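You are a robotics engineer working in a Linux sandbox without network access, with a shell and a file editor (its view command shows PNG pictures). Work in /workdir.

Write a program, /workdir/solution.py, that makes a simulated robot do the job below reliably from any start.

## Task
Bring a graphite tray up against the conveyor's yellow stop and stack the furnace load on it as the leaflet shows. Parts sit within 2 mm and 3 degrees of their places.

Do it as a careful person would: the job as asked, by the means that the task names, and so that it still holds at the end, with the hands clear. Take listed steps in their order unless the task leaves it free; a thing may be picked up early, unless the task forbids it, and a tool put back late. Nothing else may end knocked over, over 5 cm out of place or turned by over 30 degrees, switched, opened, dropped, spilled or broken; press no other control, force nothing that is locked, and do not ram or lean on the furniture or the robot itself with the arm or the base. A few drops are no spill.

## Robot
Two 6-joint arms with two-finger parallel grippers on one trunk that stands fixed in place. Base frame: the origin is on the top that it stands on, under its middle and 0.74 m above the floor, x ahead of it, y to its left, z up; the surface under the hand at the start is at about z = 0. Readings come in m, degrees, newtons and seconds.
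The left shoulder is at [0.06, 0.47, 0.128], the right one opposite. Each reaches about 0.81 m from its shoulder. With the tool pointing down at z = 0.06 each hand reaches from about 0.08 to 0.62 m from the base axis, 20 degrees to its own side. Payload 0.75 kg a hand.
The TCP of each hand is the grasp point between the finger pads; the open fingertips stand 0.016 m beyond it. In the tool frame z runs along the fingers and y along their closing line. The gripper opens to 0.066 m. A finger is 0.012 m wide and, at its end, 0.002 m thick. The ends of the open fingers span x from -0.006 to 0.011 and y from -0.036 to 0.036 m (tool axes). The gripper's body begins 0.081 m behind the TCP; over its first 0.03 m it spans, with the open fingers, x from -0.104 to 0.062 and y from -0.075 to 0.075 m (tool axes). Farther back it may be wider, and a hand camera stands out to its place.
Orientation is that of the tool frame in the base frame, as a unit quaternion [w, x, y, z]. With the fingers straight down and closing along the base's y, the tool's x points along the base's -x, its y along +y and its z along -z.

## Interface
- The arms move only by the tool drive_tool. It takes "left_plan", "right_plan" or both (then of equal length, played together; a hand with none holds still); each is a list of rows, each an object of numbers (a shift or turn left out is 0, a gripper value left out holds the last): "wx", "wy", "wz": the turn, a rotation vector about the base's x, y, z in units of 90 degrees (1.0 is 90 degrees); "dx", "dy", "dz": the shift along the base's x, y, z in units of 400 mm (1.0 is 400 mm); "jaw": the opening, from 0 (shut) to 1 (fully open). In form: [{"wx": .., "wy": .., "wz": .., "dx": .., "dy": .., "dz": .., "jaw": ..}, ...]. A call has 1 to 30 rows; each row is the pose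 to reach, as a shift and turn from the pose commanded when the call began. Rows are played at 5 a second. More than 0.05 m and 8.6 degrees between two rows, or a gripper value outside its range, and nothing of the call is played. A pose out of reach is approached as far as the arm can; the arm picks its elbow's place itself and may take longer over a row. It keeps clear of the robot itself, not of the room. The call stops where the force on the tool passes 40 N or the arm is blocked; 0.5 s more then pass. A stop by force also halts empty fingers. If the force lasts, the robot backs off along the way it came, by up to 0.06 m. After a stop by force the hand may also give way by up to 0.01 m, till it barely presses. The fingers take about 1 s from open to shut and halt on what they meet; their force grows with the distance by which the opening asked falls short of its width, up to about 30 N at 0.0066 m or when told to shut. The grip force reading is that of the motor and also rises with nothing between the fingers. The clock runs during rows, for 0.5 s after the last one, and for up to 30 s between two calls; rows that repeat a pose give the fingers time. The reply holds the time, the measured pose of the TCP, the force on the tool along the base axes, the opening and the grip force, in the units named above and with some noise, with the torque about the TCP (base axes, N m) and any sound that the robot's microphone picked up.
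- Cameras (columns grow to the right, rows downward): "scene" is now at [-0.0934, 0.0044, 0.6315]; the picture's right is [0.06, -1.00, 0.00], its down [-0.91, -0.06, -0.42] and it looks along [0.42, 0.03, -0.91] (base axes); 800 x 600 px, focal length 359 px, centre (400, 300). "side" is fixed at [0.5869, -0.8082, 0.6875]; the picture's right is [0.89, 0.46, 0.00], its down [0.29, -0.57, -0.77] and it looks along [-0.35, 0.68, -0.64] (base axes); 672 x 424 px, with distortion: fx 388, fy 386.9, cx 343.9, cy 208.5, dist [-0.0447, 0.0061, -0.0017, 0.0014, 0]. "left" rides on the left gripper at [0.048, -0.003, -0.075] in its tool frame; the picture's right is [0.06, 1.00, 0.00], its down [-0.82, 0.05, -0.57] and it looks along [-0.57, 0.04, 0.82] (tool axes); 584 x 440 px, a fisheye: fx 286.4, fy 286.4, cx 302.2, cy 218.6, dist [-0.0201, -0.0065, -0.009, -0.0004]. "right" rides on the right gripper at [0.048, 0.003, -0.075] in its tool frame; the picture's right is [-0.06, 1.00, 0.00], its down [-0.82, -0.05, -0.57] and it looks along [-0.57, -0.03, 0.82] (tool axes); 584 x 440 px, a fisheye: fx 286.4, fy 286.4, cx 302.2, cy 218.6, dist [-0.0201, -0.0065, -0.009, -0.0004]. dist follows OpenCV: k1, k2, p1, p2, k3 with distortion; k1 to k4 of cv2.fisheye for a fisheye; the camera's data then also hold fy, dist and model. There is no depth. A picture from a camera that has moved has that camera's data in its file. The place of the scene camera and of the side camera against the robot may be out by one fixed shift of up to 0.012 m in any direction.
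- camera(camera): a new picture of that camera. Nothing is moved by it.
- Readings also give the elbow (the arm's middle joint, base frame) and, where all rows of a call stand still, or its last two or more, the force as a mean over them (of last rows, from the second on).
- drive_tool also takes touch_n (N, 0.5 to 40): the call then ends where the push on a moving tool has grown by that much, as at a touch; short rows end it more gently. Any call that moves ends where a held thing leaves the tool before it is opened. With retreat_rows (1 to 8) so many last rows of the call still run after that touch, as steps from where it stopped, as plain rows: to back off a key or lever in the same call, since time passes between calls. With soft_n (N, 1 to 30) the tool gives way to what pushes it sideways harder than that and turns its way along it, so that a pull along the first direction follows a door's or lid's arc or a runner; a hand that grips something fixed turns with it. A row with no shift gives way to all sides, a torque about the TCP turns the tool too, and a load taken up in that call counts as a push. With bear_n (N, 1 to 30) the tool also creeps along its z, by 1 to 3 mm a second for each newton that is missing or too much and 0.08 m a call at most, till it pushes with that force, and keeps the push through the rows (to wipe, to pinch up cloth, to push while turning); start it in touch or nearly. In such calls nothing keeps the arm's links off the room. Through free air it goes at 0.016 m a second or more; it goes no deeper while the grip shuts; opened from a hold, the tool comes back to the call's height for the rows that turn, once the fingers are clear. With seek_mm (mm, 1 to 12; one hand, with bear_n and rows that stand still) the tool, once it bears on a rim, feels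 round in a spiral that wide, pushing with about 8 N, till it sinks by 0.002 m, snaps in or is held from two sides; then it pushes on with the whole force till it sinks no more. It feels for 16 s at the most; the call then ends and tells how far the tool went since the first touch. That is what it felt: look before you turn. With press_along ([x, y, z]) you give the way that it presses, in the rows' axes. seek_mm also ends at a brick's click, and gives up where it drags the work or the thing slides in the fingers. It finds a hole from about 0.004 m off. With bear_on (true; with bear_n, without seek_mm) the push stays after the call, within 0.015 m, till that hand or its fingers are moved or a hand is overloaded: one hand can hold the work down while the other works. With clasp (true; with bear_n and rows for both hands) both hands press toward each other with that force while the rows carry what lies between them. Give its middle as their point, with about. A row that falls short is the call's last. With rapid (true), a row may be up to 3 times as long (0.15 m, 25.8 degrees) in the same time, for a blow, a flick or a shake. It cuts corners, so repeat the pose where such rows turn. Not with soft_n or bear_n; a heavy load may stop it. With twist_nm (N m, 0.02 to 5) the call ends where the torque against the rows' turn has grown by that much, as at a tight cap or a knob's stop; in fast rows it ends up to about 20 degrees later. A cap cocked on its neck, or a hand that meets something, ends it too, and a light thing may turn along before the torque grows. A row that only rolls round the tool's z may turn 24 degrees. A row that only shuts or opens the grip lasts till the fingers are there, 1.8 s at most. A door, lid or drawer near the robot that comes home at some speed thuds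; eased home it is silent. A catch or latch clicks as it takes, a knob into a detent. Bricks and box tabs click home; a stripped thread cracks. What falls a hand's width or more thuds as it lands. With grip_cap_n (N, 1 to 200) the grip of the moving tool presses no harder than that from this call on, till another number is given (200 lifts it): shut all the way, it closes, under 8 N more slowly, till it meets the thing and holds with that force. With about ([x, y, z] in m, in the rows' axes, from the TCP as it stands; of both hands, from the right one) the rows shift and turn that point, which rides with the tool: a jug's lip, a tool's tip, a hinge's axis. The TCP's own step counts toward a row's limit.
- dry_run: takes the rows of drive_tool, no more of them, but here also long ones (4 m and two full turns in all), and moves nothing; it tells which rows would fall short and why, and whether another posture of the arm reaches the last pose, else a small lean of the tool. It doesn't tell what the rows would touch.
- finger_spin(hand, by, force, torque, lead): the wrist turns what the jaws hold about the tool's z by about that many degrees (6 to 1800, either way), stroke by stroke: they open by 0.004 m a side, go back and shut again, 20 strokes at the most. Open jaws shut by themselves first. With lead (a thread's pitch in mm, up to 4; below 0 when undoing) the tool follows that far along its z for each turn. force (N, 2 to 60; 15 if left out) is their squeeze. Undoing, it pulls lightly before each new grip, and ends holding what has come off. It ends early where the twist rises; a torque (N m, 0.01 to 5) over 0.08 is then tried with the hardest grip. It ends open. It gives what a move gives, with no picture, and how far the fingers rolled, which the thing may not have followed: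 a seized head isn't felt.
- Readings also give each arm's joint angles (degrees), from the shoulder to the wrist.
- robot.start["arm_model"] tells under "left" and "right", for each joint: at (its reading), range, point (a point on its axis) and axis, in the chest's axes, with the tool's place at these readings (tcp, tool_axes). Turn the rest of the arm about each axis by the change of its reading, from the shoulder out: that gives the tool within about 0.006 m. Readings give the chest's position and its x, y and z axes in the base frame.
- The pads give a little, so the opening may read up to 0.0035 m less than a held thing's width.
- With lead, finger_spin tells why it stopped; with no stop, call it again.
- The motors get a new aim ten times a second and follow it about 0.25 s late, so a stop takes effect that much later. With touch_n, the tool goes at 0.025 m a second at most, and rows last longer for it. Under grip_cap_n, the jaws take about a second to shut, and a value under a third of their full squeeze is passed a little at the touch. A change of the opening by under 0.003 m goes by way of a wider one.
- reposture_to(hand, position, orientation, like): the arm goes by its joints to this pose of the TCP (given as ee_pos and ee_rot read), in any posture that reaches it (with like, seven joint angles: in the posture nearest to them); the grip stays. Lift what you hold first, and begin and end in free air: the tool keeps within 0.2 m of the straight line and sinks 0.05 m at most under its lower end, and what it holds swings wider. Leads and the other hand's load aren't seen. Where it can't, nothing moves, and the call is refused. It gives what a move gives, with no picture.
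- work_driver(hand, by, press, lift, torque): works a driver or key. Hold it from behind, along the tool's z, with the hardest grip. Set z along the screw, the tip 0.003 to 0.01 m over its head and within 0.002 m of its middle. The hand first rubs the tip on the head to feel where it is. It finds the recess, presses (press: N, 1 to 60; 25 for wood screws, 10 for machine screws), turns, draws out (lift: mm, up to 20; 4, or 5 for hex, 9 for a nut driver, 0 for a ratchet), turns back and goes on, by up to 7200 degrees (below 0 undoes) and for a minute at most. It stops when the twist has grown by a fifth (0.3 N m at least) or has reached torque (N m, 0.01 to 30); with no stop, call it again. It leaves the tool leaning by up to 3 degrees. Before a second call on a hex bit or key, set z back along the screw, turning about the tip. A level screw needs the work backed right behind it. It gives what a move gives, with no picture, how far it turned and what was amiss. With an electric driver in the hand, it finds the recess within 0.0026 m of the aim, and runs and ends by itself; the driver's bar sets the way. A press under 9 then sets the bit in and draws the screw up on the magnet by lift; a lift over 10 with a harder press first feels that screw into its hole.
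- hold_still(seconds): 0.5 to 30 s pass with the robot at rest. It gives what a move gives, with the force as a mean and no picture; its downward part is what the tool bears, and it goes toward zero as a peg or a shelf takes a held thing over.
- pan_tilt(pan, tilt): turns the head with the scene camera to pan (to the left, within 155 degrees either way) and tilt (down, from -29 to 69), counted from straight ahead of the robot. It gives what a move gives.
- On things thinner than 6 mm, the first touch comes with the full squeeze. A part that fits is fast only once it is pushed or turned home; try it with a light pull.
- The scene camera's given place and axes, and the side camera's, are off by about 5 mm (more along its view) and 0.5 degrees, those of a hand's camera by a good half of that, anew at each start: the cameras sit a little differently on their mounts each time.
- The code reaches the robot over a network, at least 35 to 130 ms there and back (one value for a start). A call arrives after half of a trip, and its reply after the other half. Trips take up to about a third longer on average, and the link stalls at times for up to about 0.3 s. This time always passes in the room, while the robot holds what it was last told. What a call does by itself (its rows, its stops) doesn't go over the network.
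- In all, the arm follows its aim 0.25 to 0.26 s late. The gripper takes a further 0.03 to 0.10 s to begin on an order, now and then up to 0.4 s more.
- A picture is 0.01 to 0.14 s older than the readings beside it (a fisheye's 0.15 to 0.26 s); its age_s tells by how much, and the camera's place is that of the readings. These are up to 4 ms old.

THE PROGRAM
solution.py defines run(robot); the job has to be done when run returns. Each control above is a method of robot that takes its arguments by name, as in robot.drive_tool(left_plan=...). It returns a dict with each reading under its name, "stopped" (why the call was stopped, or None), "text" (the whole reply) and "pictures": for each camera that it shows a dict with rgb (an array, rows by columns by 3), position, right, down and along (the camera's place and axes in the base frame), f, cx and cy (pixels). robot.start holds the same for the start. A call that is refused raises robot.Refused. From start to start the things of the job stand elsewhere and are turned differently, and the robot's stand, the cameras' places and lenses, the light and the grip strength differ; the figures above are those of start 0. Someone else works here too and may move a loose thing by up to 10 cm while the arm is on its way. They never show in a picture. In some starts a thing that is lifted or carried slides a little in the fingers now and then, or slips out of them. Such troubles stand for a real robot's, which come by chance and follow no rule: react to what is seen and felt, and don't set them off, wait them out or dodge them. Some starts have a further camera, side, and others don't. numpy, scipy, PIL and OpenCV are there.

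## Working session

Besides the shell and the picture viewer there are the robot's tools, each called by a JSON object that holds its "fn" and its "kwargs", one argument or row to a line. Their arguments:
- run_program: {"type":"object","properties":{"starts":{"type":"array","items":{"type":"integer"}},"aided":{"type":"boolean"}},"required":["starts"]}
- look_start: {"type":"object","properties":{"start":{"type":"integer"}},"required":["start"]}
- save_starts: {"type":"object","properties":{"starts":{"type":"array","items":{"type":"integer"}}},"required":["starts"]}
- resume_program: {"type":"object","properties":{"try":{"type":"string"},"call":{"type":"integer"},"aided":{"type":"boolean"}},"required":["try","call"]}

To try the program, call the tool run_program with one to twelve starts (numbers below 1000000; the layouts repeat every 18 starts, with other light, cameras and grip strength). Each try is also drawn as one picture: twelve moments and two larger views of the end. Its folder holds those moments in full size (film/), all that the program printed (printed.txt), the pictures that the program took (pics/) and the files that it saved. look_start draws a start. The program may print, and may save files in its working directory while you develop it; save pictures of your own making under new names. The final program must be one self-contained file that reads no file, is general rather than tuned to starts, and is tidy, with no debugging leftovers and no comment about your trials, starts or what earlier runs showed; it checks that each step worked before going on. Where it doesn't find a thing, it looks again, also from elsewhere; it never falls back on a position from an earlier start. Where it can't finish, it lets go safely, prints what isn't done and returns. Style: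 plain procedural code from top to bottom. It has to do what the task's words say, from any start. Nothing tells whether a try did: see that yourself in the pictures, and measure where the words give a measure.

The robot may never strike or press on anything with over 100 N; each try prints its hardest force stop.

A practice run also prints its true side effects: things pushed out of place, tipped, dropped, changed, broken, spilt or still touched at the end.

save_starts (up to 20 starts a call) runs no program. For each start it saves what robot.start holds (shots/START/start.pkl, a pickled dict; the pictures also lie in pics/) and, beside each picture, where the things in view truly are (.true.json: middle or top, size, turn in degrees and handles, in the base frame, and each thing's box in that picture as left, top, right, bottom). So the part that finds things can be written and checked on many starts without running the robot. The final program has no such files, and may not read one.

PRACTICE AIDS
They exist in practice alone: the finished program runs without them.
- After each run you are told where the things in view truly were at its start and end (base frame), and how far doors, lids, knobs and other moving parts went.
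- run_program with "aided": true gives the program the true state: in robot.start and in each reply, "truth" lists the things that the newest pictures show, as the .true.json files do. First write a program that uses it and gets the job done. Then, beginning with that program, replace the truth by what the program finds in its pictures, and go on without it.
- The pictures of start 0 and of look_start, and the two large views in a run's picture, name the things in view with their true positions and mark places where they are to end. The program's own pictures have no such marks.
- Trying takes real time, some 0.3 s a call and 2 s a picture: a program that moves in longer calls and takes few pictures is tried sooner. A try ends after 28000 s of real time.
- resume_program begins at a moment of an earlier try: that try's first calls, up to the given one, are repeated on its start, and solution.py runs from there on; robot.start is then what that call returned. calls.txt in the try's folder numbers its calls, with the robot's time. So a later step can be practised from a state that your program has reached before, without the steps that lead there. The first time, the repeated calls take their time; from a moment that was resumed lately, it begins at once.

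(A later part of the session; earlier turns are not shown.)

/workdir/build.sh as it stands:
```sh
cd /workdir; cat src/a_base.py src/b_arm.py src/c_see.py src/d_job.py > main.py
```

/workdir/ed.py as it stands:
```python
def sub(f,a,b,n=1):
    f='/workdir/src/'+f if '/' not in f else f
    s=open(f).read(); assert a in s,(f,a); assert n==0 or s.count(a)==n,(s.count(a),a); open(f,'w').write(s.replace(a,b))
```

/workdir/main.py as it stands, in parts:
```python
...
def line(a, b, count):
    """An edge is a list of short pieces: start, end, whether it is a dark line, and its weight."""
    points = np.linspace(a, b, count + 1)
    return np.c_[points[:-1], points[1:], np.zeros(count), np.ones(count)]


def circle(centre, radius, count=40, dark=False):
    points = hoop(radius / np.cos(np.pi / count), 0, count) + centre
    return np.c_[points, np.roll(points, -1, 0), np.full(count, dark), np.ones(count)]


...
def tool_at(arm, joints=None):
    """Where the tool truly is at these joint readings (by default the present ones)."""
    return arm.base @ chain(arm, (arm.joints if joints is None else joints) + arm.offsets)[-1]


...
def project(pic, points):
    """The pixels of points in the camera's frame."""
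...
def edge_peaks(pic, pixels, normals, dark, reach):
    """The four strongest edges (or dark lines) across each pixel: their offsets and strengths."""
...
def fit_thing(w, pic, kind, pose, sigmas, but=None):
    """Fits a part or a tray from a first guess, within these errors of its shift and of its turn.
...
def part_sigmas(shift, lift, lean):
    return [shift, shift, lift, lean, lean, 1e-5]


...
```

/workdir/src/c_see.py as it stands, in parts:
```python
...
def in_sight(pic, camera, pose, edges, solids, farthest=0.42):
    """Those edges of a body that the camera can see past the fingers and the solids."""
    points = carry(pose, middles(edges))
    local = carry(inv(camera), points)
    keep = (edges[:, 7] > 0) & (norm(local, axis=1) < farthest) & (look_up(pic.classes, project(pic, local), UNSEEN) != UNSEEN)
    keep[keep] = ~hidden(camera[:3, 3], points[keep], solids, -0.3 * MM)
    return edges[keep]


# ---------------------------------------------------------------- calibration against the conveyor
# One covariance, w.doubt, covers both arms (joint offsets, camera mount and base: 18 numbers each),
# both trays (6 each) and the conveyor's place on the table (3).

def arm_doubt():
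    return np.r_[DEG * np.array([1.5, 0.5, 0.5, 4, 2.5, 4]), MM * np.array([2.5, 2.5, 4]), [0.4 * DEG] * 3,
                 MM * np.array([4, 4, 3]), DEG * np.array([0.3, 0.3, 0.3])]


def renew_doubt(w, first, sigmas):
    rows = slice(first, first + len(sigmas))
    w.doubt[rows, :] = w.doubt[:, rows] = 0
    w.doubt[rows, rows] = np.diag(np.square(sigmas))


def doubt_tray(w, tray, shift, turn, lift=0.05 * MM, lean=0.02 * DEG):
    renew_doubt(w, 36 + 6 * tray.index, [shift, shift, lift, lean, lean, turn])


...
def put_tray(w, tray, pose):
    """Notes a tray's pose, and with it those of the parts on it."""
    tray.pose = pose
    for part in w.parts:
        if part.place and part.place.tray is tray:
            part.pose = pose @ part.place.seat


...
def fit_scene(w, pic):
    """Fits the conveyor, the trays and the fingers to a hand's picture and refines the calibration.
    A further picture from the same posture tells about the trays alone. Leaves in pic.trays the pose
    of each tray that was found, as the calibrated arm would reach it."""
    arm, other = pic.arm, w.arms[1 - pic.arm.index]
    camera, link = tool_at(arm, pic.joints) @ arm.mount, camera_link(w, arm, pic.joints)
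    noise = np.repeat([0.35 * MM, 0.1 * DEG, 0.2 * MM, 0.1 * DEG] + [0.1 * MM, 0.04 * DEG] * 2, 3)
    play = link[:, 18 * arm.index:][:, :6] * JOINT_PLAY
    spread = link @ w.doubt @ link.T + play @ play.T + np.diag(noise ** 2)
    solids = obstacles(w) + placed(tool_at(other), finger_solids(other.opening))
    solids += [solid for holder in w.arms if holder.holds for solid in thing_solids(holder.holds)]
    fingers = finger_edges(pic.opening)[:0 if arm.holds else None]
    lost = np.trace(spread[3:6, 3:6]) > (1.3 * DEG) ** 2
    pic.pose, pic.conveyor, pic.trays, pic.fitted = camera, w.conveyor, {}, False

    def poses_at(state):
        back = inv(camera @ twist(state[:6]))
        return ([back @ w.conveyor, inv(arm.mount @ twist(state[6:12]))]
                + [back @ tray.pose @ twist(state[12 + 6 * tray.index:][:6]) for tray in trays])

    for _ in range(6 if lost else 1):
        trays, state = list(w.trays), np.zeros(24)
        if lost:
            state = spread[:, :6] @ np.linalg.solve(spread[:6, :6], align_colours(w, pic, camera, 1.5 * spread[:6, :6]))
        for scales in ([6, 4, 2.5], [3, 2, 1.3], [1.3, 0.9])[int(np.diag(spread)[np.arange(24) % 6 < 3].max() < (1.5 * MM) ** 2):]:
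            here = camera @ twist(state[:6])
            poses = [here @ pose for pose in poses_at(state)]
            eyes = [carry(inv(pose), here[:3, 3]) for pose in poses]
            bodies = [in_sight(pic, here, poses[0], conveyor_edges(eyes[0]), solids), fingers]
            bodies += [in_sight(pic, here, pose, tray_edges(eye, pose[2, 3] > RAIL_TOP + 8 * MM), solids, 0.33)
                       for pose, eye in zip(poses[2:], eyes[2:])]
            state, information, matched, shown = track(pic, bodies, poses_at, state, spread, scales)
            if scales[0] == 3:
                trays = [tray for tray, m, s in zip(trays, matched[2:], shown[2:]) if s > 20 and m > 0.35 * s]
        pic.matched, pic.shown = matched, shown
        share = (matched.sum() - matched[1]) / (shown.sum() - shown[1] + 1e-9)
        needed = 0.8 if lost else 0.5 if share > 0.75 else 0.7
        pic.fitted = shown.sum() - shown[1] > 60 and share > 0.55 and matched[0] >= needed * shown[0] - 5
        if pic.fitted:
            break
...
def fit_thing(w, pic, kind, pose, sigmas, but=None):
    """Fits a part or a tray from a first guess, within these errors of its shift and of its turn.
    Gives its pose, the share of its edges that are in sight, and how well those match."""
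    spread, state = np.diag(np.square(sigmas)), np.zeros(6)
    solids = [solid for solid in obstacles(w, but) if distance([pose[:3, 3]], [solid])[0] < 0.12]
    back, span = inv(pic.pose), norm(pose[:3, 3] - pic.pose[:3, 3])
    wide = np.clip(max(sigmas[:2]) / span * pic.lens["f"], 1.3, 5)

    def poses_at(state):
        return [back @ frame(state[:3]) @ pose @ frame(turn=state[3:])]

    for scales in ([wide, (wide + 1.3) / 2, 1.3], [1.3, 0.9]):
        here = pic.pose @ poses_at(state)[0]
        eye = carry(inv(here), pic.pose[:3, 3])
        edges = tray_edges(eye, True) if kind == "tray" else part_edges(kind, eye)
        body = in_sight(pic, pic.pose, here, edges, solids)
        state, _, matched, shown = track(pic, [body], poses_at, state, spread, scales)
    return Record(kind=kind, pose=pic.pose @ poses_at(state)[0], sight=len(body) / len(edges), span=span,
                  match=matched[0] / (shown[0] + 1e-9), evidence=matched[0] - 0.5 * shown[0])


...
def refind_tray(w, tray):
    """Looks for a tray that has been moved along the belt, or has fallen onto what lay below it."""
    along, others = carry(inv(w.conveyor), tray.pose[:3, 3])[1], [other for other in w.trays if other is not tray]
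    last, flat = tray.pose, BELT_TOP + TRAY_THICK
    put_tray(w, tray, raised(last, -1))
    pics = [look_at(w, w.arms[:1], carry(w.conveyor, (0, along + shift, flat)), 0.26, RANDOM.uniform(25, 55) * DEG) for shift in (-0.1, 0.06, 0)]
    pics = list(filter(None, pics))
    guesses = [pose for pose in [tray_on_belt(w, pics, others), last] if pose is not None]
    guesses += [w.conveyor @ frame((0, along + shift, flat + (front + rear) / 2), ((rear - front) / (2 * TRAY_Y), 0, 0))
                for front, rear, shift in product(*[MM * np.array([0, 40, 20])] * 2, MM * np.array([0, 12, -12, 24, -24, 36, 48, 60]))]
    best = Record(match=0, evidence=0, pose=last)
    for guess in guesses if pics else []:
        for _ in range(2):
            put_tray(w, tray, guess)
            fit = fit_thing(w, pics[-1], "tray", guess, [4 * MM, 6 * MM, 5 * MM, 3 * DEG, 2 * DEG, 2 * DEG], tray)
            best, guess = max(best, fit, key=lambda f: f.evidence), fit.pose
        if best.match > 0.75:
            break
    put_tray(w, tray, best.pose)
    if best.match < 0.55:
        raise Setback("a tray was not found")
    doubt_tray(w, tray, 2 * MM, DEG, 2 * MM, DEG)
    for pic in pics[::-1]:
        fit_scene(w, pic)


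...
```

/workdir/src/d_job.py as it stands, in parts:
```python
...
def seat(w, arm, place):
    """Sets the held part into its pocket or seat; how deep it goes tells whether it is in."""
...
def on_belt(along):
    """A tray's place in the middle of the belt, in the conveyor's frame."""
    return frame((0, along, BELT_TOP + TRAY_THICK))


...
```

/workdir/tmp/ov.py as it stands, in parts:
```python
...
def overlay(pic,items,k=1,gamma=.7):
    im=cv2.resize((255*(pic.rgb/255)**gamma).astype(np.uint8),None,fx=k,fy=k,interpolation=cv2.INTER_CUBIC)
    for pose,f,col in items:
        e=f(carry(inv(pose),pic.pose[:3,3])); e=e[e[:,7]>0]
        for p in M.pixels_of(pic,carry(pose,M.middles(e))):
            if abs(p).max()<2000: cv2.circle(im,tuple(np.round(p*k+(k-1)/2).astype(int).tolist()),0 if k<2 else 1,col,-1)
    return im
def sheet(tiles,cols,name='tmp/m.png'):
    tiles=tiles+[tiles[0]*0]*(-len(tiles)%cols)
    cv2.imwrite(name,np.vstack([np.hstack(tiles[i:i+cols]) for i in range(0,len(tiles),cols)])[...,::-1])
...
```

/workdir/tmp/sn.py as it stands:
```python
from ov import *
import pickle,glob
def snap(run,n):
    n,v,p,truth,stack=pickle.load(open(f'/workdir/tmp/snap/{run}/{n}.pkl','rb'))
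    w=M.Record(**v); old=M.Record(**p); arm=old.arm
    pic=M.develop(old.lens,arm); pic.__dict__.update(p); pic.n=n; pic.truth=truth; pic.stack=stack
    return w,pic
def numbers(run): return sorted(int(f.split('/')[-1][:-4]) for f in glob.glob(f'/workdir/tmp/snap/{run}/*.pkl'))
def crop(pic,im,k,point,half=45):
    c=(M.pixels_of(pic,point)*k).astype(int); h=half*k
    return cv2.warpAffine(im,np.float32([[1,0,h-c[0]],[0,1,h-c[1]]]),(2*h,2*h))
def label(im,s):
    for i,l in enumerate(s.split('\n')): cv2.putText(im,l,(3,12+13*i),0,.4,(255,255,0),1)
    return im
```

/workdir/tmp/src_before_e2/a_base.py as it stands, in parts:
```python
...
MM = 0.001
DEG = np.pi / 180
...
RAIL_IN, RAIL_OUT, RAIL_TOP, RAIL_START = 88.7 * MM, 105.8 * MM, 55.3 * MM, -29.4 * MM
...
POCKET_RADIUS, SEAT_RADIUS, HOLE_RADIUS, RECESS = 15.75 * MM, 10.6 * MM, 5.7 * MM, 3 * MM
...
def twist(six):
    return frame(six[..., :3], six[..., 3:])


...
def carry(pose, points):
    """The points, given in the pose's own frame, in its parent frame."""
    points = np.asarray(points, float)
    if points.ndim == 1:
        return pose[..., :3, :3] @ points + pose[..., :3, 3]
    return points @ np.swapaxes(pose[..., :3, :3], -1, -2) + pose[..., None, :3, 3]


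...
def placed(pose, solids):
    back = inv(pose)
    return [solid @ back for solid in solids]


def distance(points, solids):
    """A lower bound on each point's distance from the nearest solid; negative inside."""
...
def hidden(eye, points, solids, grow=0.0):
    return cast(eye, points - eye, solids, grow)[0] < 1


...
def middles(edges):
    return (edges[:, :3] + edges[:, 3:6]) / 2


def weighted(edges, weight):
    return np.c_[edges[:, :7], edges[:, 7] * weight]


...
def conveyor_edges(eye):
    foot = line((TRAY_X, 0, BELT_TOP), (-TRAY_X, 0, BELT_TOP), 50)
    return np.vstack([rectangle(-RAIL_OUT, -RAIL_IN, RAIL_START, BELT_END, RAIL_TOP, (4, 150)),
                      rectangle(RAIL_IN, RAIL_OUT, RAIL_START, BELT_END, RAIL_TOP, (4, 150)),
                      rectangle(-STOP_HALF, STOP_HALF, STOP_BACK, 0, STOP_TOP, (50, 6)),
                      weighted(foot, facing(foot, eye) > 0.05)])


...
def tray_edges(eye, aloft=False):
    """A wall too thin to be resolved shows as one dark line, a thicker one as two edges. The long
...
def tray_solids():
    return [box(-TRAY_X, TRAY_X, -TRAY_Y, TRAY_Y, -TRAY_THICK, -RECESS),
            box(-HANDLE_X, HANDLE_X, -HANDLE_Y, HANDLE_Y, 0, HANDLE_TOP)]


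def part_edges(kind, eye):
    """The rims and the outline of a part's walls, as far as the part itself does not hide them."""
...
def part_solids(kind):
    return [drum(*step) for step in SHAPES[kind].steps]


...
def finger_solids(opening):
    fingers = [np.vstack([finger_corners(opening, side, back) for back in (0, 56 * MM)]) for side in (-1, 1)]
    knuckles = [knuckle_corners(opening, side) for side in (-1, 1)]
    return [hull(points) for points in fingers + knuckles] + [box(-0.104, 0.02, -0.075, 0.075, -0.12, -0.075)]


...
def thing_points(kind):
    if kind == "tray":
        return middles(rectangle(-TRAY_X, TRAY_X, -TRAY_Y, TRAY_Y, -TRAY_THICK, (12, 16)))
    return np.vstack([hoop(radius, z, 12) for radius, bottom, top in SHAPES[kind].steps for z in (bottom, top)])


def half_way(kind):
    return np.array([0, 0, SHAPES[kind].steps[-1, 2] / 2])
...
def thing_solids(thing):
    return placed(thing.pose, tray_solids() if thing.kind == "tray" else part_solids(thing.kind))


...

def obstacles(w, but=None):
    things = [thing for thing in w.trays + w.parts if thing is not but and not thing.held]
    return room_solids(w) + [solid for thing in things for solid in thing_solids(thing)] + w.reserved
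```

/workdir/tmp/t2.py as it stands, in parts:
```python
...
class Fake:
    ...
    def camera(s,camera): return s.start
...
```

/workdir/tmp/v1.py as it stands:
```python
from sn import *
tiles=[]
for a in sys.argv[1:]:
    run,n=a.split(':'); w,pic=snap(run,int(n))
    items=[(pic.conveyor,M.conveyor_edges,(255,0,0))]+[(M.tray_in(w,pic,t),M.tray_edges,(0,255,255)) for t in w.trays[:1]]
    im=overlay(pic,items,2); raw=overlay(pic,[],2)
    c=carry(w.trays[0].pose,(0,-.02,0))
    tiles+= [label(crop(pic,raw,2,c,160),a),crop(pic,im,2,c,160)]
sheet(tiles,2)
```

View /workdir/tmp/m.png

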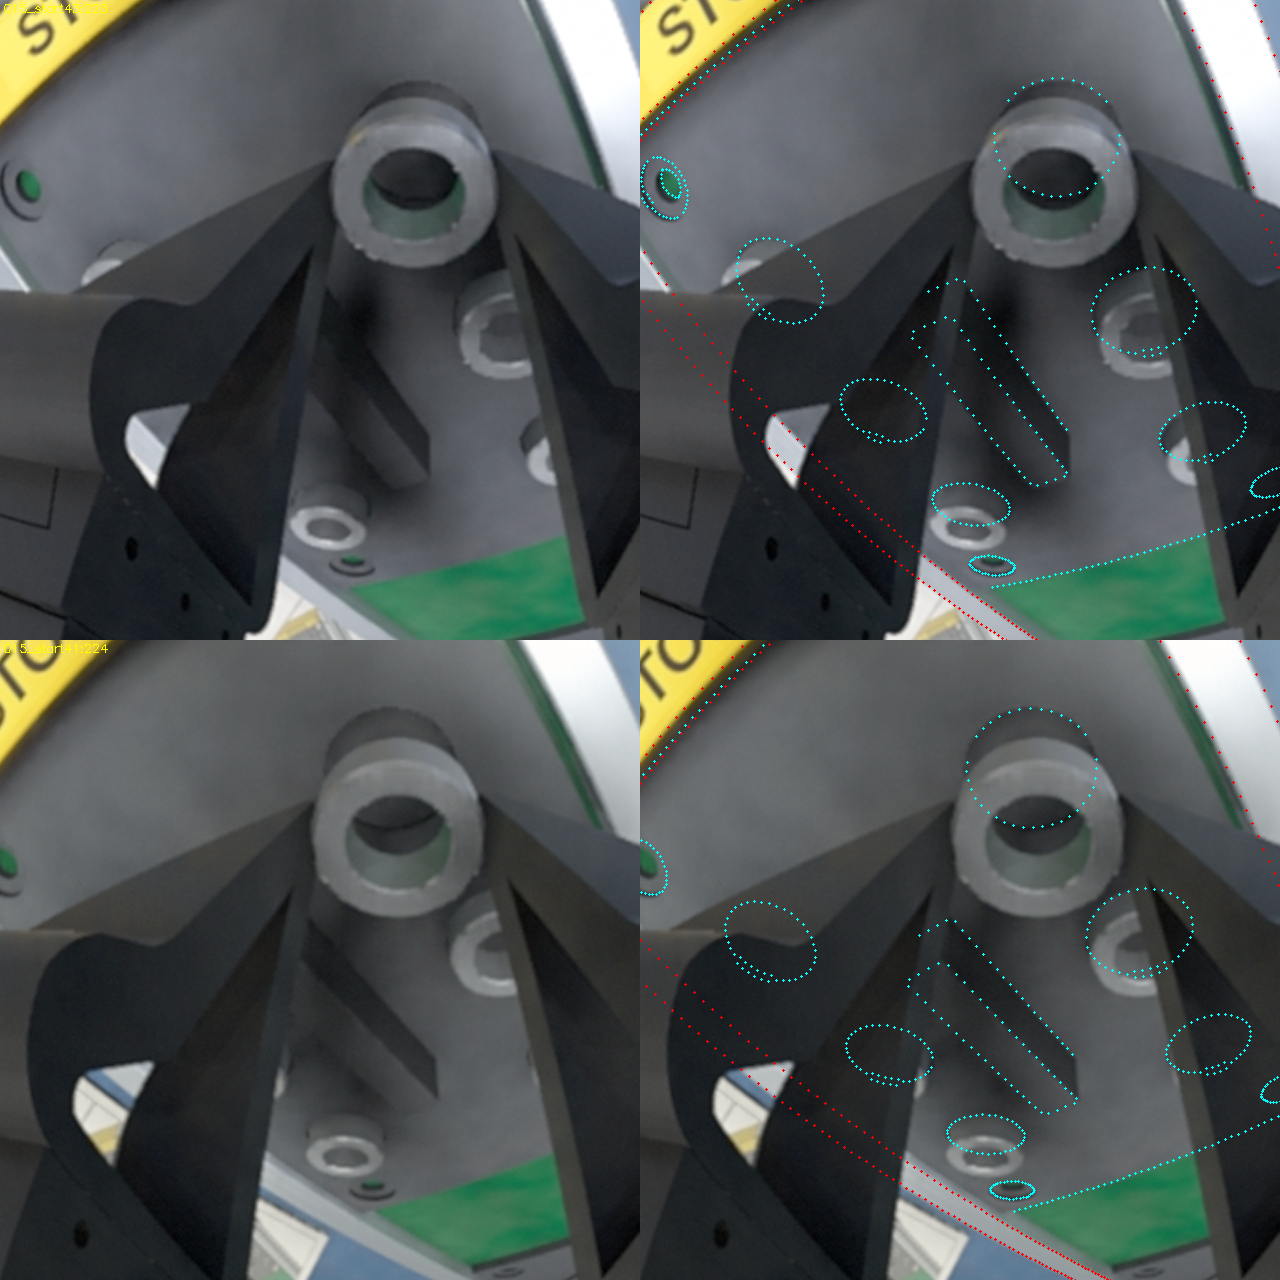

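```bash
cd /workdir; sed -i 's/(0,-.02,0)/(0,-.06,0)/' tmp/v1.py; python3 tmp/v1.py 015_start41:371 015_start40:511
```

```text
(no output)
```

View /workdir/tmp/m.png

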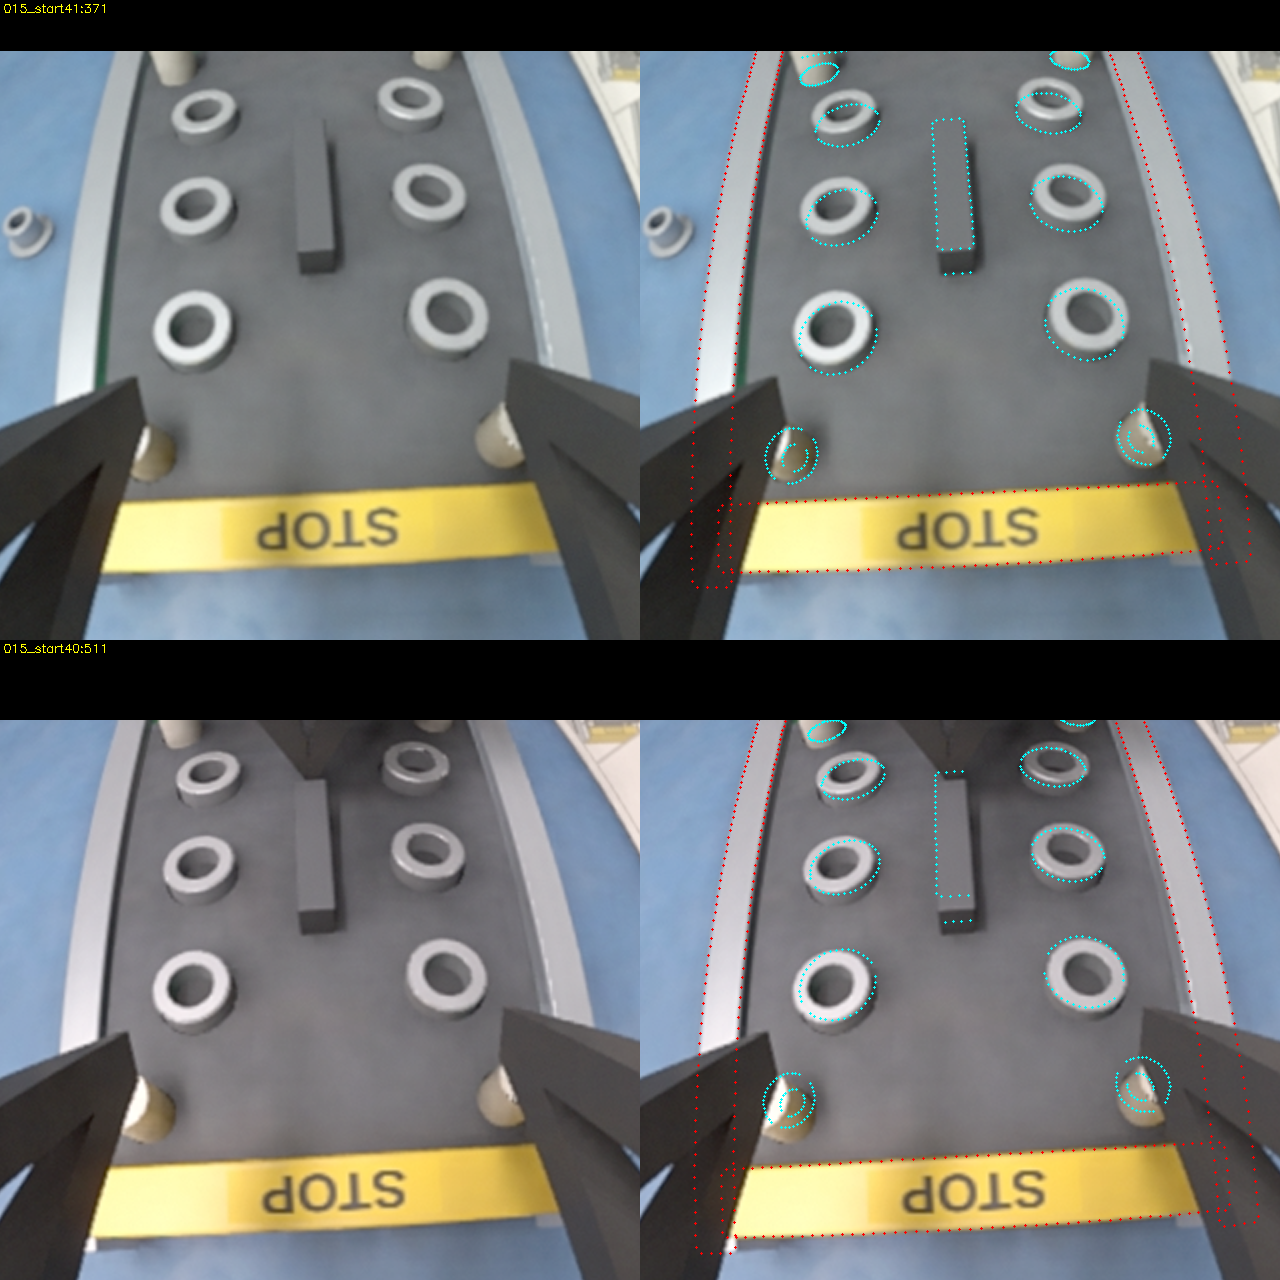

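```bash
cd /workdir && cat > tmp/e3.py <<'EOF'
import sys; sys.path.insert(0,'/workdir')
from ed import sub
A,C,D='a_base.py','c_see.py','d_job.py'
sub(A,'''def obstacles(w, but=None):
    things = [thing for thing in w.trays + w.parts if thing is not but and not thing.held]
''','''def load_of(w, tray):
    return [part for part in w.parts if part.place and part.place.tray is tray]


def obstacles(w, *but):
    things = [thing for thing in w.trays + w.parts if not thing.held and not any(thing is other for other in but)]
''')
sub(C,'''    for part in w.parts:
        if part.place and part.place.tray is tray:
            part.pose = pose @ part.place.seat
''','''    for part in load_of(w, tray):
        part.pose = pose @ part.place.seat
''')
sub(C,'''    return edges[keep]

''','''    return edges[keep]


def tray_in_sight(w, pic, camera, tray, pose, solids):
    """The edges of a tray at this pose that the camera sees past the solids. Parts on it stand for
    their pockets, but count for less, as they have some play in them."""
    eye, parts = carry(inv(pose), camera[:3, 3]), load_of(w, tray)
    edges, screens = tray_edges(eye, pose[2, 3] > RAIL_TOP + 8 * MM), tray_solids()
    for part in parts:
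        edges = edges[norm(middles(edges)[:, :2] - part.place.seat[:2, 3], axis=1) > POCKET_RADIUS + MM]
        screens += placed(part.place.seat, part_solids(part.kind))
    bodies = [edges[~hidden(eye, middles(edges), screens, -0.3 * MM)]]
    for part in parts:
        at = part.place.seat[:3, 3]
        edges = part_edges(part.kind, eye - at) + np.r_[at, at, 0, 0]
        bodies.append(weighted(edges[(edges[:, 2] > 0) & ~hidden(eye, middles(edges), screens, -1.4 * MM)], 0.25))
    return in_sight(pic, camera, pose, np.vstack(bodies), solids, 0.33)

''')
sub(C,'''    solids = obstacles(w) + placed(tool_at(other), finger_solids(other.opening))
    solids += [solid for holder in w.arms if holder.holds for solid in thing_solids(holder.holds)]
''','''    hands = placed(tool_at(other), finger_solids(other.opening))
    hands += [solid for holder in w.arms if holder.holds and holder.holds.kind != "tray" for solid in thing_solids(holder.holds)]
''')
sub(C,'''            bodies = [in_sight(pic, here, poses[0], conveyor_edges(eyes[0]), solids), fingers]
            bodies += [in_sight(pic, here, pose, tray_edges(eye, pose[2, 3] > RAIL_TOP + 8 * MM), solids, 0.33)
                       for pose, eye in zip(poses[2:], eyes[2:])]
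''','''            bodies = [in_sight(pic, here, poses[0], conveyor_edges(carry(inv(poses[0]), here[:3, 3])), screens()), fingers]
            bodies += [tray_in_sight(w, pic, here, tray, pose, screens(tray, *load_of(w, tray))) for tray, pose in zip(trays, poses[2:])]
''')
sub(C,'''            eyes = [carry(inv(pose), here[:3, 3]) for pose in poses]
''','')
sub(C,'''    hands = placed(tool_at(other), finger_solids(other.opening))
    hands += [solid for holder in w.arms if holder.holds and holder.holds.kind != "tray" for solid in thing_solids(holder.holds)]
''','')
sub(C,'''    def poses_at(state):
        back = inv(camera @ twist(state[:6]))''','''    def screens(*but):
        held = [holder.holds for holder in w.arms if holder.holds and not any(holder.holds is thing for thing in but)]
        return obstacles(w, *but) + placed(tool_at(other), finger_solids(other.opening)) + sum(map(thing_solids, held), [])

    def poses_at(state):
        back = inv(camera @ twist(state[:6]))''')
sub(C,'''    solids = [solid for solid in obstacles(w, but) if distance([pose[:3, 3]], [solid])[0] < 0.12]
''','''    solids = [solid for solid in obstacles(w, but, *load_of(w, but)) if distance([pose[:3, 3]], [solid])[0] < 0.12]
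''')
sub(C,'''        eye = carry(inv(here), pic.pose[:3, 3])
        edges = tray_edges(eye, True) if kind == "tray" else part_edges(kind, eye)
        body = in_sight(pic, pic.pose, here, edges, solids)
''','''        if kind == "tray":
            body = edges = tray_in_sight(w, pic, pic.pose, but, here, solids)
        else:
            edges = part_edges(kind, carry(inv(here), pic.pose[:3, 3]))
            body = in_sight(pic, pic.pose, here, edges, solids)
''')
sub(C,"sight=len(body) / len(edges)","sight=len(body) / max(1, len(edges))")
sub(C,'''            put_tray(w, tray, guess)
''','')
EOF
python3 tmp/e3.py; sh build.sh; cat > tmp/t_tr.py <<'EOF'
from sn import *
import time,copy
rows=[]
for run in sys.argv[1:]:
    for n in numbers(run):
        w,pic=snap(run,n)
        if n<75 or not hasattr(w,'lower'): continue
        t=w.lower; L=len(M.load_of(w,t))
        if t.held or w.upper.held or w.upper.pose[2,3]>.07: continue
        if norm(pic.pose[:2,3]-t.pose[:2,3])>.2: continue
        old=(pic.matched[2]/(pic.shown[2]+1e-9),pic.shown[2]) if len(pic.shown)>2 and 0 in pic.trays else (0,0)
        out=[]
        for dy in (0,.003,.012,.058):
            w,pic=snap(run,n); t=w.lower
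            M.put_tray(w,t,w.conveyor@M.on_belt(M.TRAY_Y+.0006+dy)); M.doubt_tray(w,t,(.7 if dy!=.003 else 3)*MM,.3*DEG)
            t0=time.time(); M.fit_scene(w,pic); dt=time.time()-t0
            if 0 in pic.trays: out.append(f'{pic.matched[2]/pic.shown[2]:.2f}/{pic.shown[2]:3.0f} {((inv(pic.conveyor)@pic.trays[0])[:2,3]*1000-(0,122.5)).round(1)}')
            else: out.append('  - '+(f'{pic.matched[2]/pic.shown[2]:.2f}' if len(pic.shown)==4 else ''))
        print(run[-2:],n,pic.stack[0][:7].ljust(7),L,f'old {old[0]:.2f}/{old[1]:3.0f} |',' | '.join(o.ljust(22) for o in out),f'{dt:.2f}')
EOF
python3 tmp/t_tr.py 015_start41 | awk 'NR%2==0' | cut -c1-150
```

```text
41 91 sight_t 0 old 0.78/151 | 0.77/150 [0.2 6.7]     | 0.78/151 [0.2 6.9]     |   -                    |   -                    0.16
41 98 sight_t 0 old 0.80/156 | 0.80/157 [0.3 0.9]     | 0.80/157 [0.4 0.9]     |   -                    |   -                    0.16
41 102 sight_t 0 old 0.80/157 | 0.80/157 [0.5 0.1]     | 0.80/157 [0.5 0.1]     |   -                    |   -                    0.18
41 106 sight_t 0 old 0.79/157 | 0.79/157 [0.5 0.2]     | 0.79/157 [0.5 0.2]     |   -                    |   -                    0.14
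41 122 seat    0 old 0.83/136 | 0.82/139 [0.3 1.2]     | 0.82/139 [0.3 1.9]     |   -                    |   -                    0.16
41 142 seat    1 old 0.78/112 | 0.80/132 [1.  1.1]     | 0.80/132 [1.1 1.2]     |   -                    |   - 0.44               0.14
41 161 seat    2 old 0.80/115 | 0.80/125 [0.3 1.3]     | 0.80/125 [0.2 2.1]     |   -                    |   -                    0.14
41 182 seat    3 old 0.79/112 | 0.80/122 [1.4 1. ]     | 0.80/121 [1.4 1.1]     |   -                    |   -                    0.17
41 203 seat    4 old 0.77/107 | 0.75/124 [ 0.2 -0. ]   | 0.75/124 [ 0.2 -0.1]   |   -                    |   -                    0.13
41 224 seat    5 old 0.00/  0 | 0.59/133 [1.4 0.1]     | 0.64/179 [1.4 0.2]     |   -                    |   -                    0.16
41 236 look_at 5 old 0.00/  0 | 0.87/198 [0.7 0.3]     | 0.87/199 [0.7 0.2]     |   - 0.37               |   -                    0.24
41 252 seat    5 old 0.00/  0 |   -                    | 0.65/180 [1.4 0.3]     |   -                    |   -                    0.19
41 263 look_at 6 old 0.78/109 | 0.82/156 [0.5 0.8]     | 0.82/156 [0.5 0.9]     |   -                    |   - 0.37               0.38
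41 267 look_at 6 old 0.77/ 88 | 0.81/133 [1.2 0.2]     | 0.81/133 [1.2 0.2]     |   -                    |   -                    0.20
41 287 seat    7 old 0.79/ 60 | 0.79/ 85 [0.5 0.2]     | 0.80/ 85 [0.5 0.1]     |   -                    |   -                    0.37
41 306 seat    8 old 0.75/ 57 | 0.82/ 97 [-0.1  0.5]   | 0.82/ 97 [-0.1  0.4]   |   -                    |   - 0.38               0.25
41 327 seat    9 old 0.77/ 52 | 0.82/ 74 [0.8 0.1]     | 0.83/ 74 [0.9 0.1]     |   -                    |   -                    0.19
41 345 seat    9 old 0.64/ 83 | 0.65/108 [1.5 1.1]     | 0.65/107 [1.5 1.1]     |   -                    |   -                    0.18
41 358 seat    10 old 0.66/107 | 0.71/155 [1.4 1.3]     | 0.71/155 [1.6 1.4]     |   -                    |   -                    0.19
41 362 look_at 10 old 0.63/ 84 | 0.74/152 [ 0.8 -0. ]   | 0.75/142 [ 0.9 -0.2]   |   -                    |   -                    0.29
41 366 look_at 10 old 0.76/ 93 | 0.84/141 [-0.1  0.8]   | 0.84/141 [-0.   0.9]   |   -                    |   - 0.41               0.32
41 371 sight_t 10 old 0.57/ 36 | 0.86/107 [0.6 0.4]     | 0.86/107 [0.6 0.4]     |   -                    |   -                    0.21
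41 379 sight_t 10 old 0.00/  0 | 0.86/107 [0.6 0.1]     | 0.86/107 [0.7 0.1]     |   -                    |   -                    0.21
41 385 look_at 10 old 0.00/  0 | 0.85/170 [0.9 0.4]     | 0.85/169 [0.9 0.4]     |   -                    |   -                    0.29
41 389 look_at 10 old 0.69/ 76 | 0.76/113 [ 0.8 -0.5]   | 0.74/105 [ 0.8 -0.8]   |   -                    |   -                    0.28
41 393 look_at 10 old 0.00/  0 | 0.71/167 [ 0.6 -0.6]   | 0.71/167 [ 0.6 -0.8]   |   -                    |   -                    0.29
41 398 look_at 10 old 0.00/  0 | 0.80/180 [0.5 0.2]     | 0.80/180 [0.6 0.1]     |   -                    |   -                    0.24
41 402 look_at 10 old 0.00/  0 | 0.68/154 [ 0.6 -1. ]   | 0.68/154 [ 0.7 -1.3]   |   -                    |   -                    0.19
41 406 look_at 10 old 0.58/109 | 0.79/164 [ 0.7 -0.3]   | 0.78/164 [ 0.7 -0.4]   |   -                    |   -                    0.24
41 411 look_at 10 old 0.00/  0 | 0.79/168 [1.2 0.7]     | 0.78/166 [1.2 2.8]     |   -                    |   -                    0.17
41 416 look_at 10 old 0.60/ 82 | 0.72/137 [ 0.8 -0.5]   | 0.72/137 [ 0.8 -0.6]   |   -                    |   -                    0.30
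41 420 look_at 9 old 0.60/116 | 0.76/194 [ 0.9 -0.3]   | 0.76/194 [ 0.9 -0.7]   |   -                    |   -                    0.25
41 424 look_at 9 old 0.00/  0 | 0.77/186 [1.4 0.2]     | 0.77/186 [1.5 0.4]     |   -                    |   -                    0.21
41 428 look_at 9 old 0.00/  0 | 0.75/186 [1.4 0.2]     | 0.75/186 [1.5 0.3]     |   -                    |   -                    0.31
41 433 look_at 9 old 0.00/  0 | 0.71/180 [0.7 0.2]     | 0.71/180 [0.7 0.2]     |   -                    |   -                    0.22
41 438 look_at 9 old 0.00/  0 | 0.84/174 [0.9 0.3]     | 0.84/174 [0.9 0.2]     |   - 0.43               |   -                    0.28
41 442 pick    9 old 0.00/  0 | 0.73/121 [ 0.7 -0.4]   | 0.71/112 [ 0.8 -0.5]   |   -                    |   -                    0.17
41 453 pick    9 old 0.00/  0 | 0.73/119 [ 0.7 -0.4]   | 0.71/110 [ 0.7 -0.5]   |   -                    |   -                    0.18
41 458 descend 9 old 0.00/  0 | 0.73/178 [ 0.9 -0. ]   | 0.72/175 [ 1.  -0.2]   |   -                    |   -                    0.18
41 465 seat    8 old 0.59/118 | 0.75/134 [ 1.2 -0.5]   | 0.75/132 [ 1.1 -0.7]   |   -                    |   -                    0.18
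41 477 seat    8 old 0.00/  0 | 0.72/126 [ 1.  -0.9]   | 0.73/125 [ 0.6 -1.7]   |   -                    |   -                    0.18
```

```bash
cd /workdir && cat > tmp/v2.py <<'EOF'
from sn import *
tiles=[]
def show(run,n,k=2):
    w,pic=snap(run,n); t=w.lower
    for _ in range(1):
        M.doubt_tray(w,t,.7*MM,.2*DEG); got=[]
        ot=M.track
        def tr(pic,bodies,poses_at,state,spread,scales):
            r=ot(pic,bodies,poses_at,state,spread,scales); got[:]=[bodies,poses_at(r[0])]; return r
        M.track=tr; M.fit_scene(w,pic); M.track=ot
    im=overlay(pic,[],k)
    for b,p in zip(*got):
        if not len(b): continue
        px=M.project(pic,carry(p,M.middles(b))); run_=M.project(pic,carry(p,b[:,3:6]))-M.project(pic,carry(p,b[:,:3])); nr=run_[:,::-1]*(1,-1)/norm(run_,axis=1)[:,None]
        off,st=M.edge_peaks(pic,px,nr,b[:,6]>0,3); m=(st*np.exp(-.5*off**2)).max(1)
        for q,mm_,o,s,nn in zip(px,m,off,st,nr):
            c=tuple(np.round(q*k+(k-1)/2).astype(int).tolist()); cv2.circle(im,c,1,(int(255*(1-mm_)),int(255*mm_),0),-1)
            if mm_<.5 and s[0]>.5: cv2.line(im,c,tuple(np.round((q+o[0]*nn)*k+(k-1)/2).astype(int).tolist()),(255,0,255),1)
    return label(im,f'{run} {n} {(pic.matched/(pic.shown+1e-9)).round(2)}')
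for a in sys.argv[1:]:
    run,n=a.split(':'); tiles.append(show(run,int(n)))
sheet(tiles,1)
EOF
python3 tmp/v2.py 015_start41:224
```

```text
(no output)
```

View /workdir/tmp/m.png

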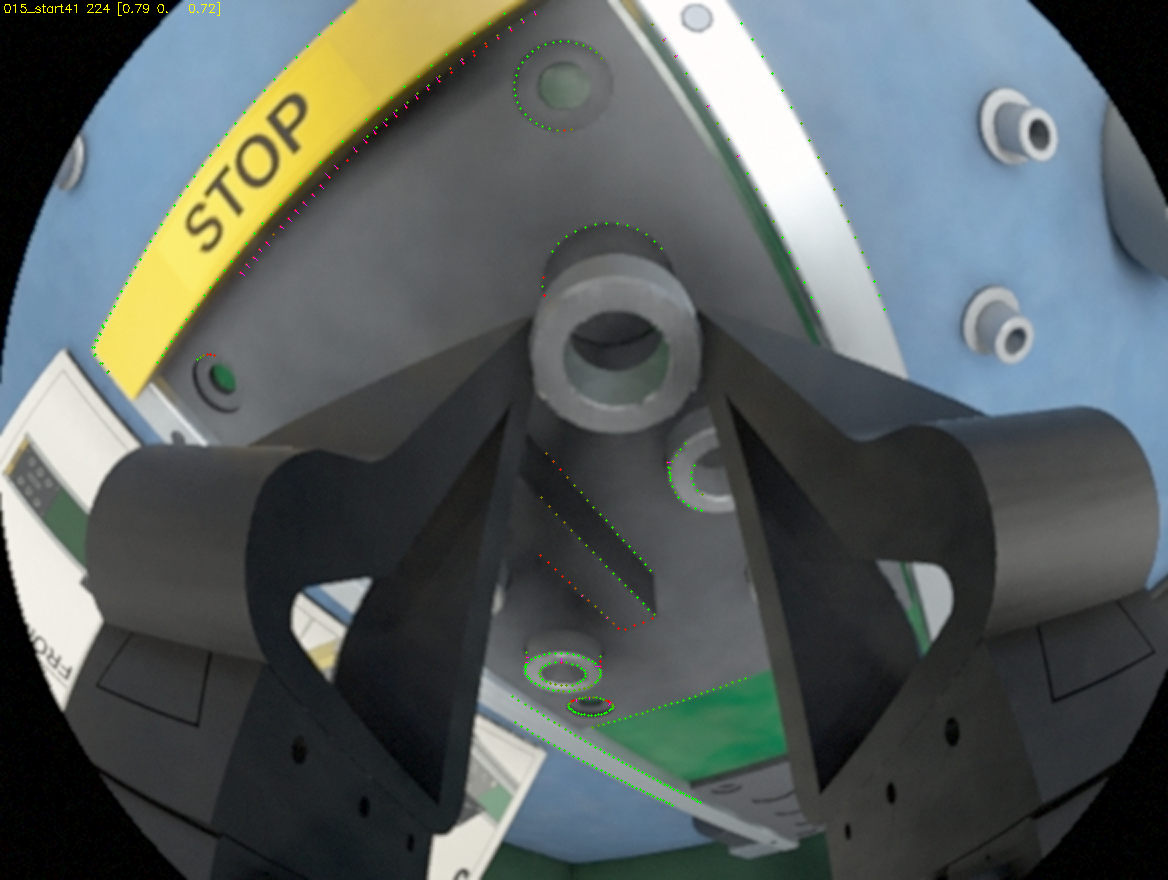

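```bash
cd /workdir && cat > tmp/v3.py <<'EOF'
from sn import *
tiles=[]; row2=[]
run=sys.argv[1]
for n in sys.argv[2:]:
    w,pic=snap(run,int(n)); arm=pic.arm; part=arm.holds
    tool=M.tool_at(arm); f=M.fit_thing(w,pic,part.kind,part.pose,M.part_sigmas(2.5*MM,2.5*MM,4*DEG))
    g=inv(tool)@f.pose; c=carry(tool,(0,0,.012))
    im=overlay(pic,[(f.pose,lambda e:M.part_edges(part.kind,e),(255,0,0))],3)
    tiles.append(label(crop(pic,overlay(pic,[],3),3,c,52),n)); row2.append(label(crop(pic,im,3,c,52),f'{g[:3,3]*1000}\n{np.degrees(g[:2,2])} {f.match:.2f}'))
k=4; out=[]
for i in range(0,len(tiles),k):
    pad=[tiles[0]*0]*(k-len(tiles[i:i+k])); out+=tiles[i:i+k]+pad+row2[i:i+k]+pad
sheet(out,k)
EOF
python3 tmp/v3.py 015_start40 129 131 142 146 157 169
```

```text
(no output)
```

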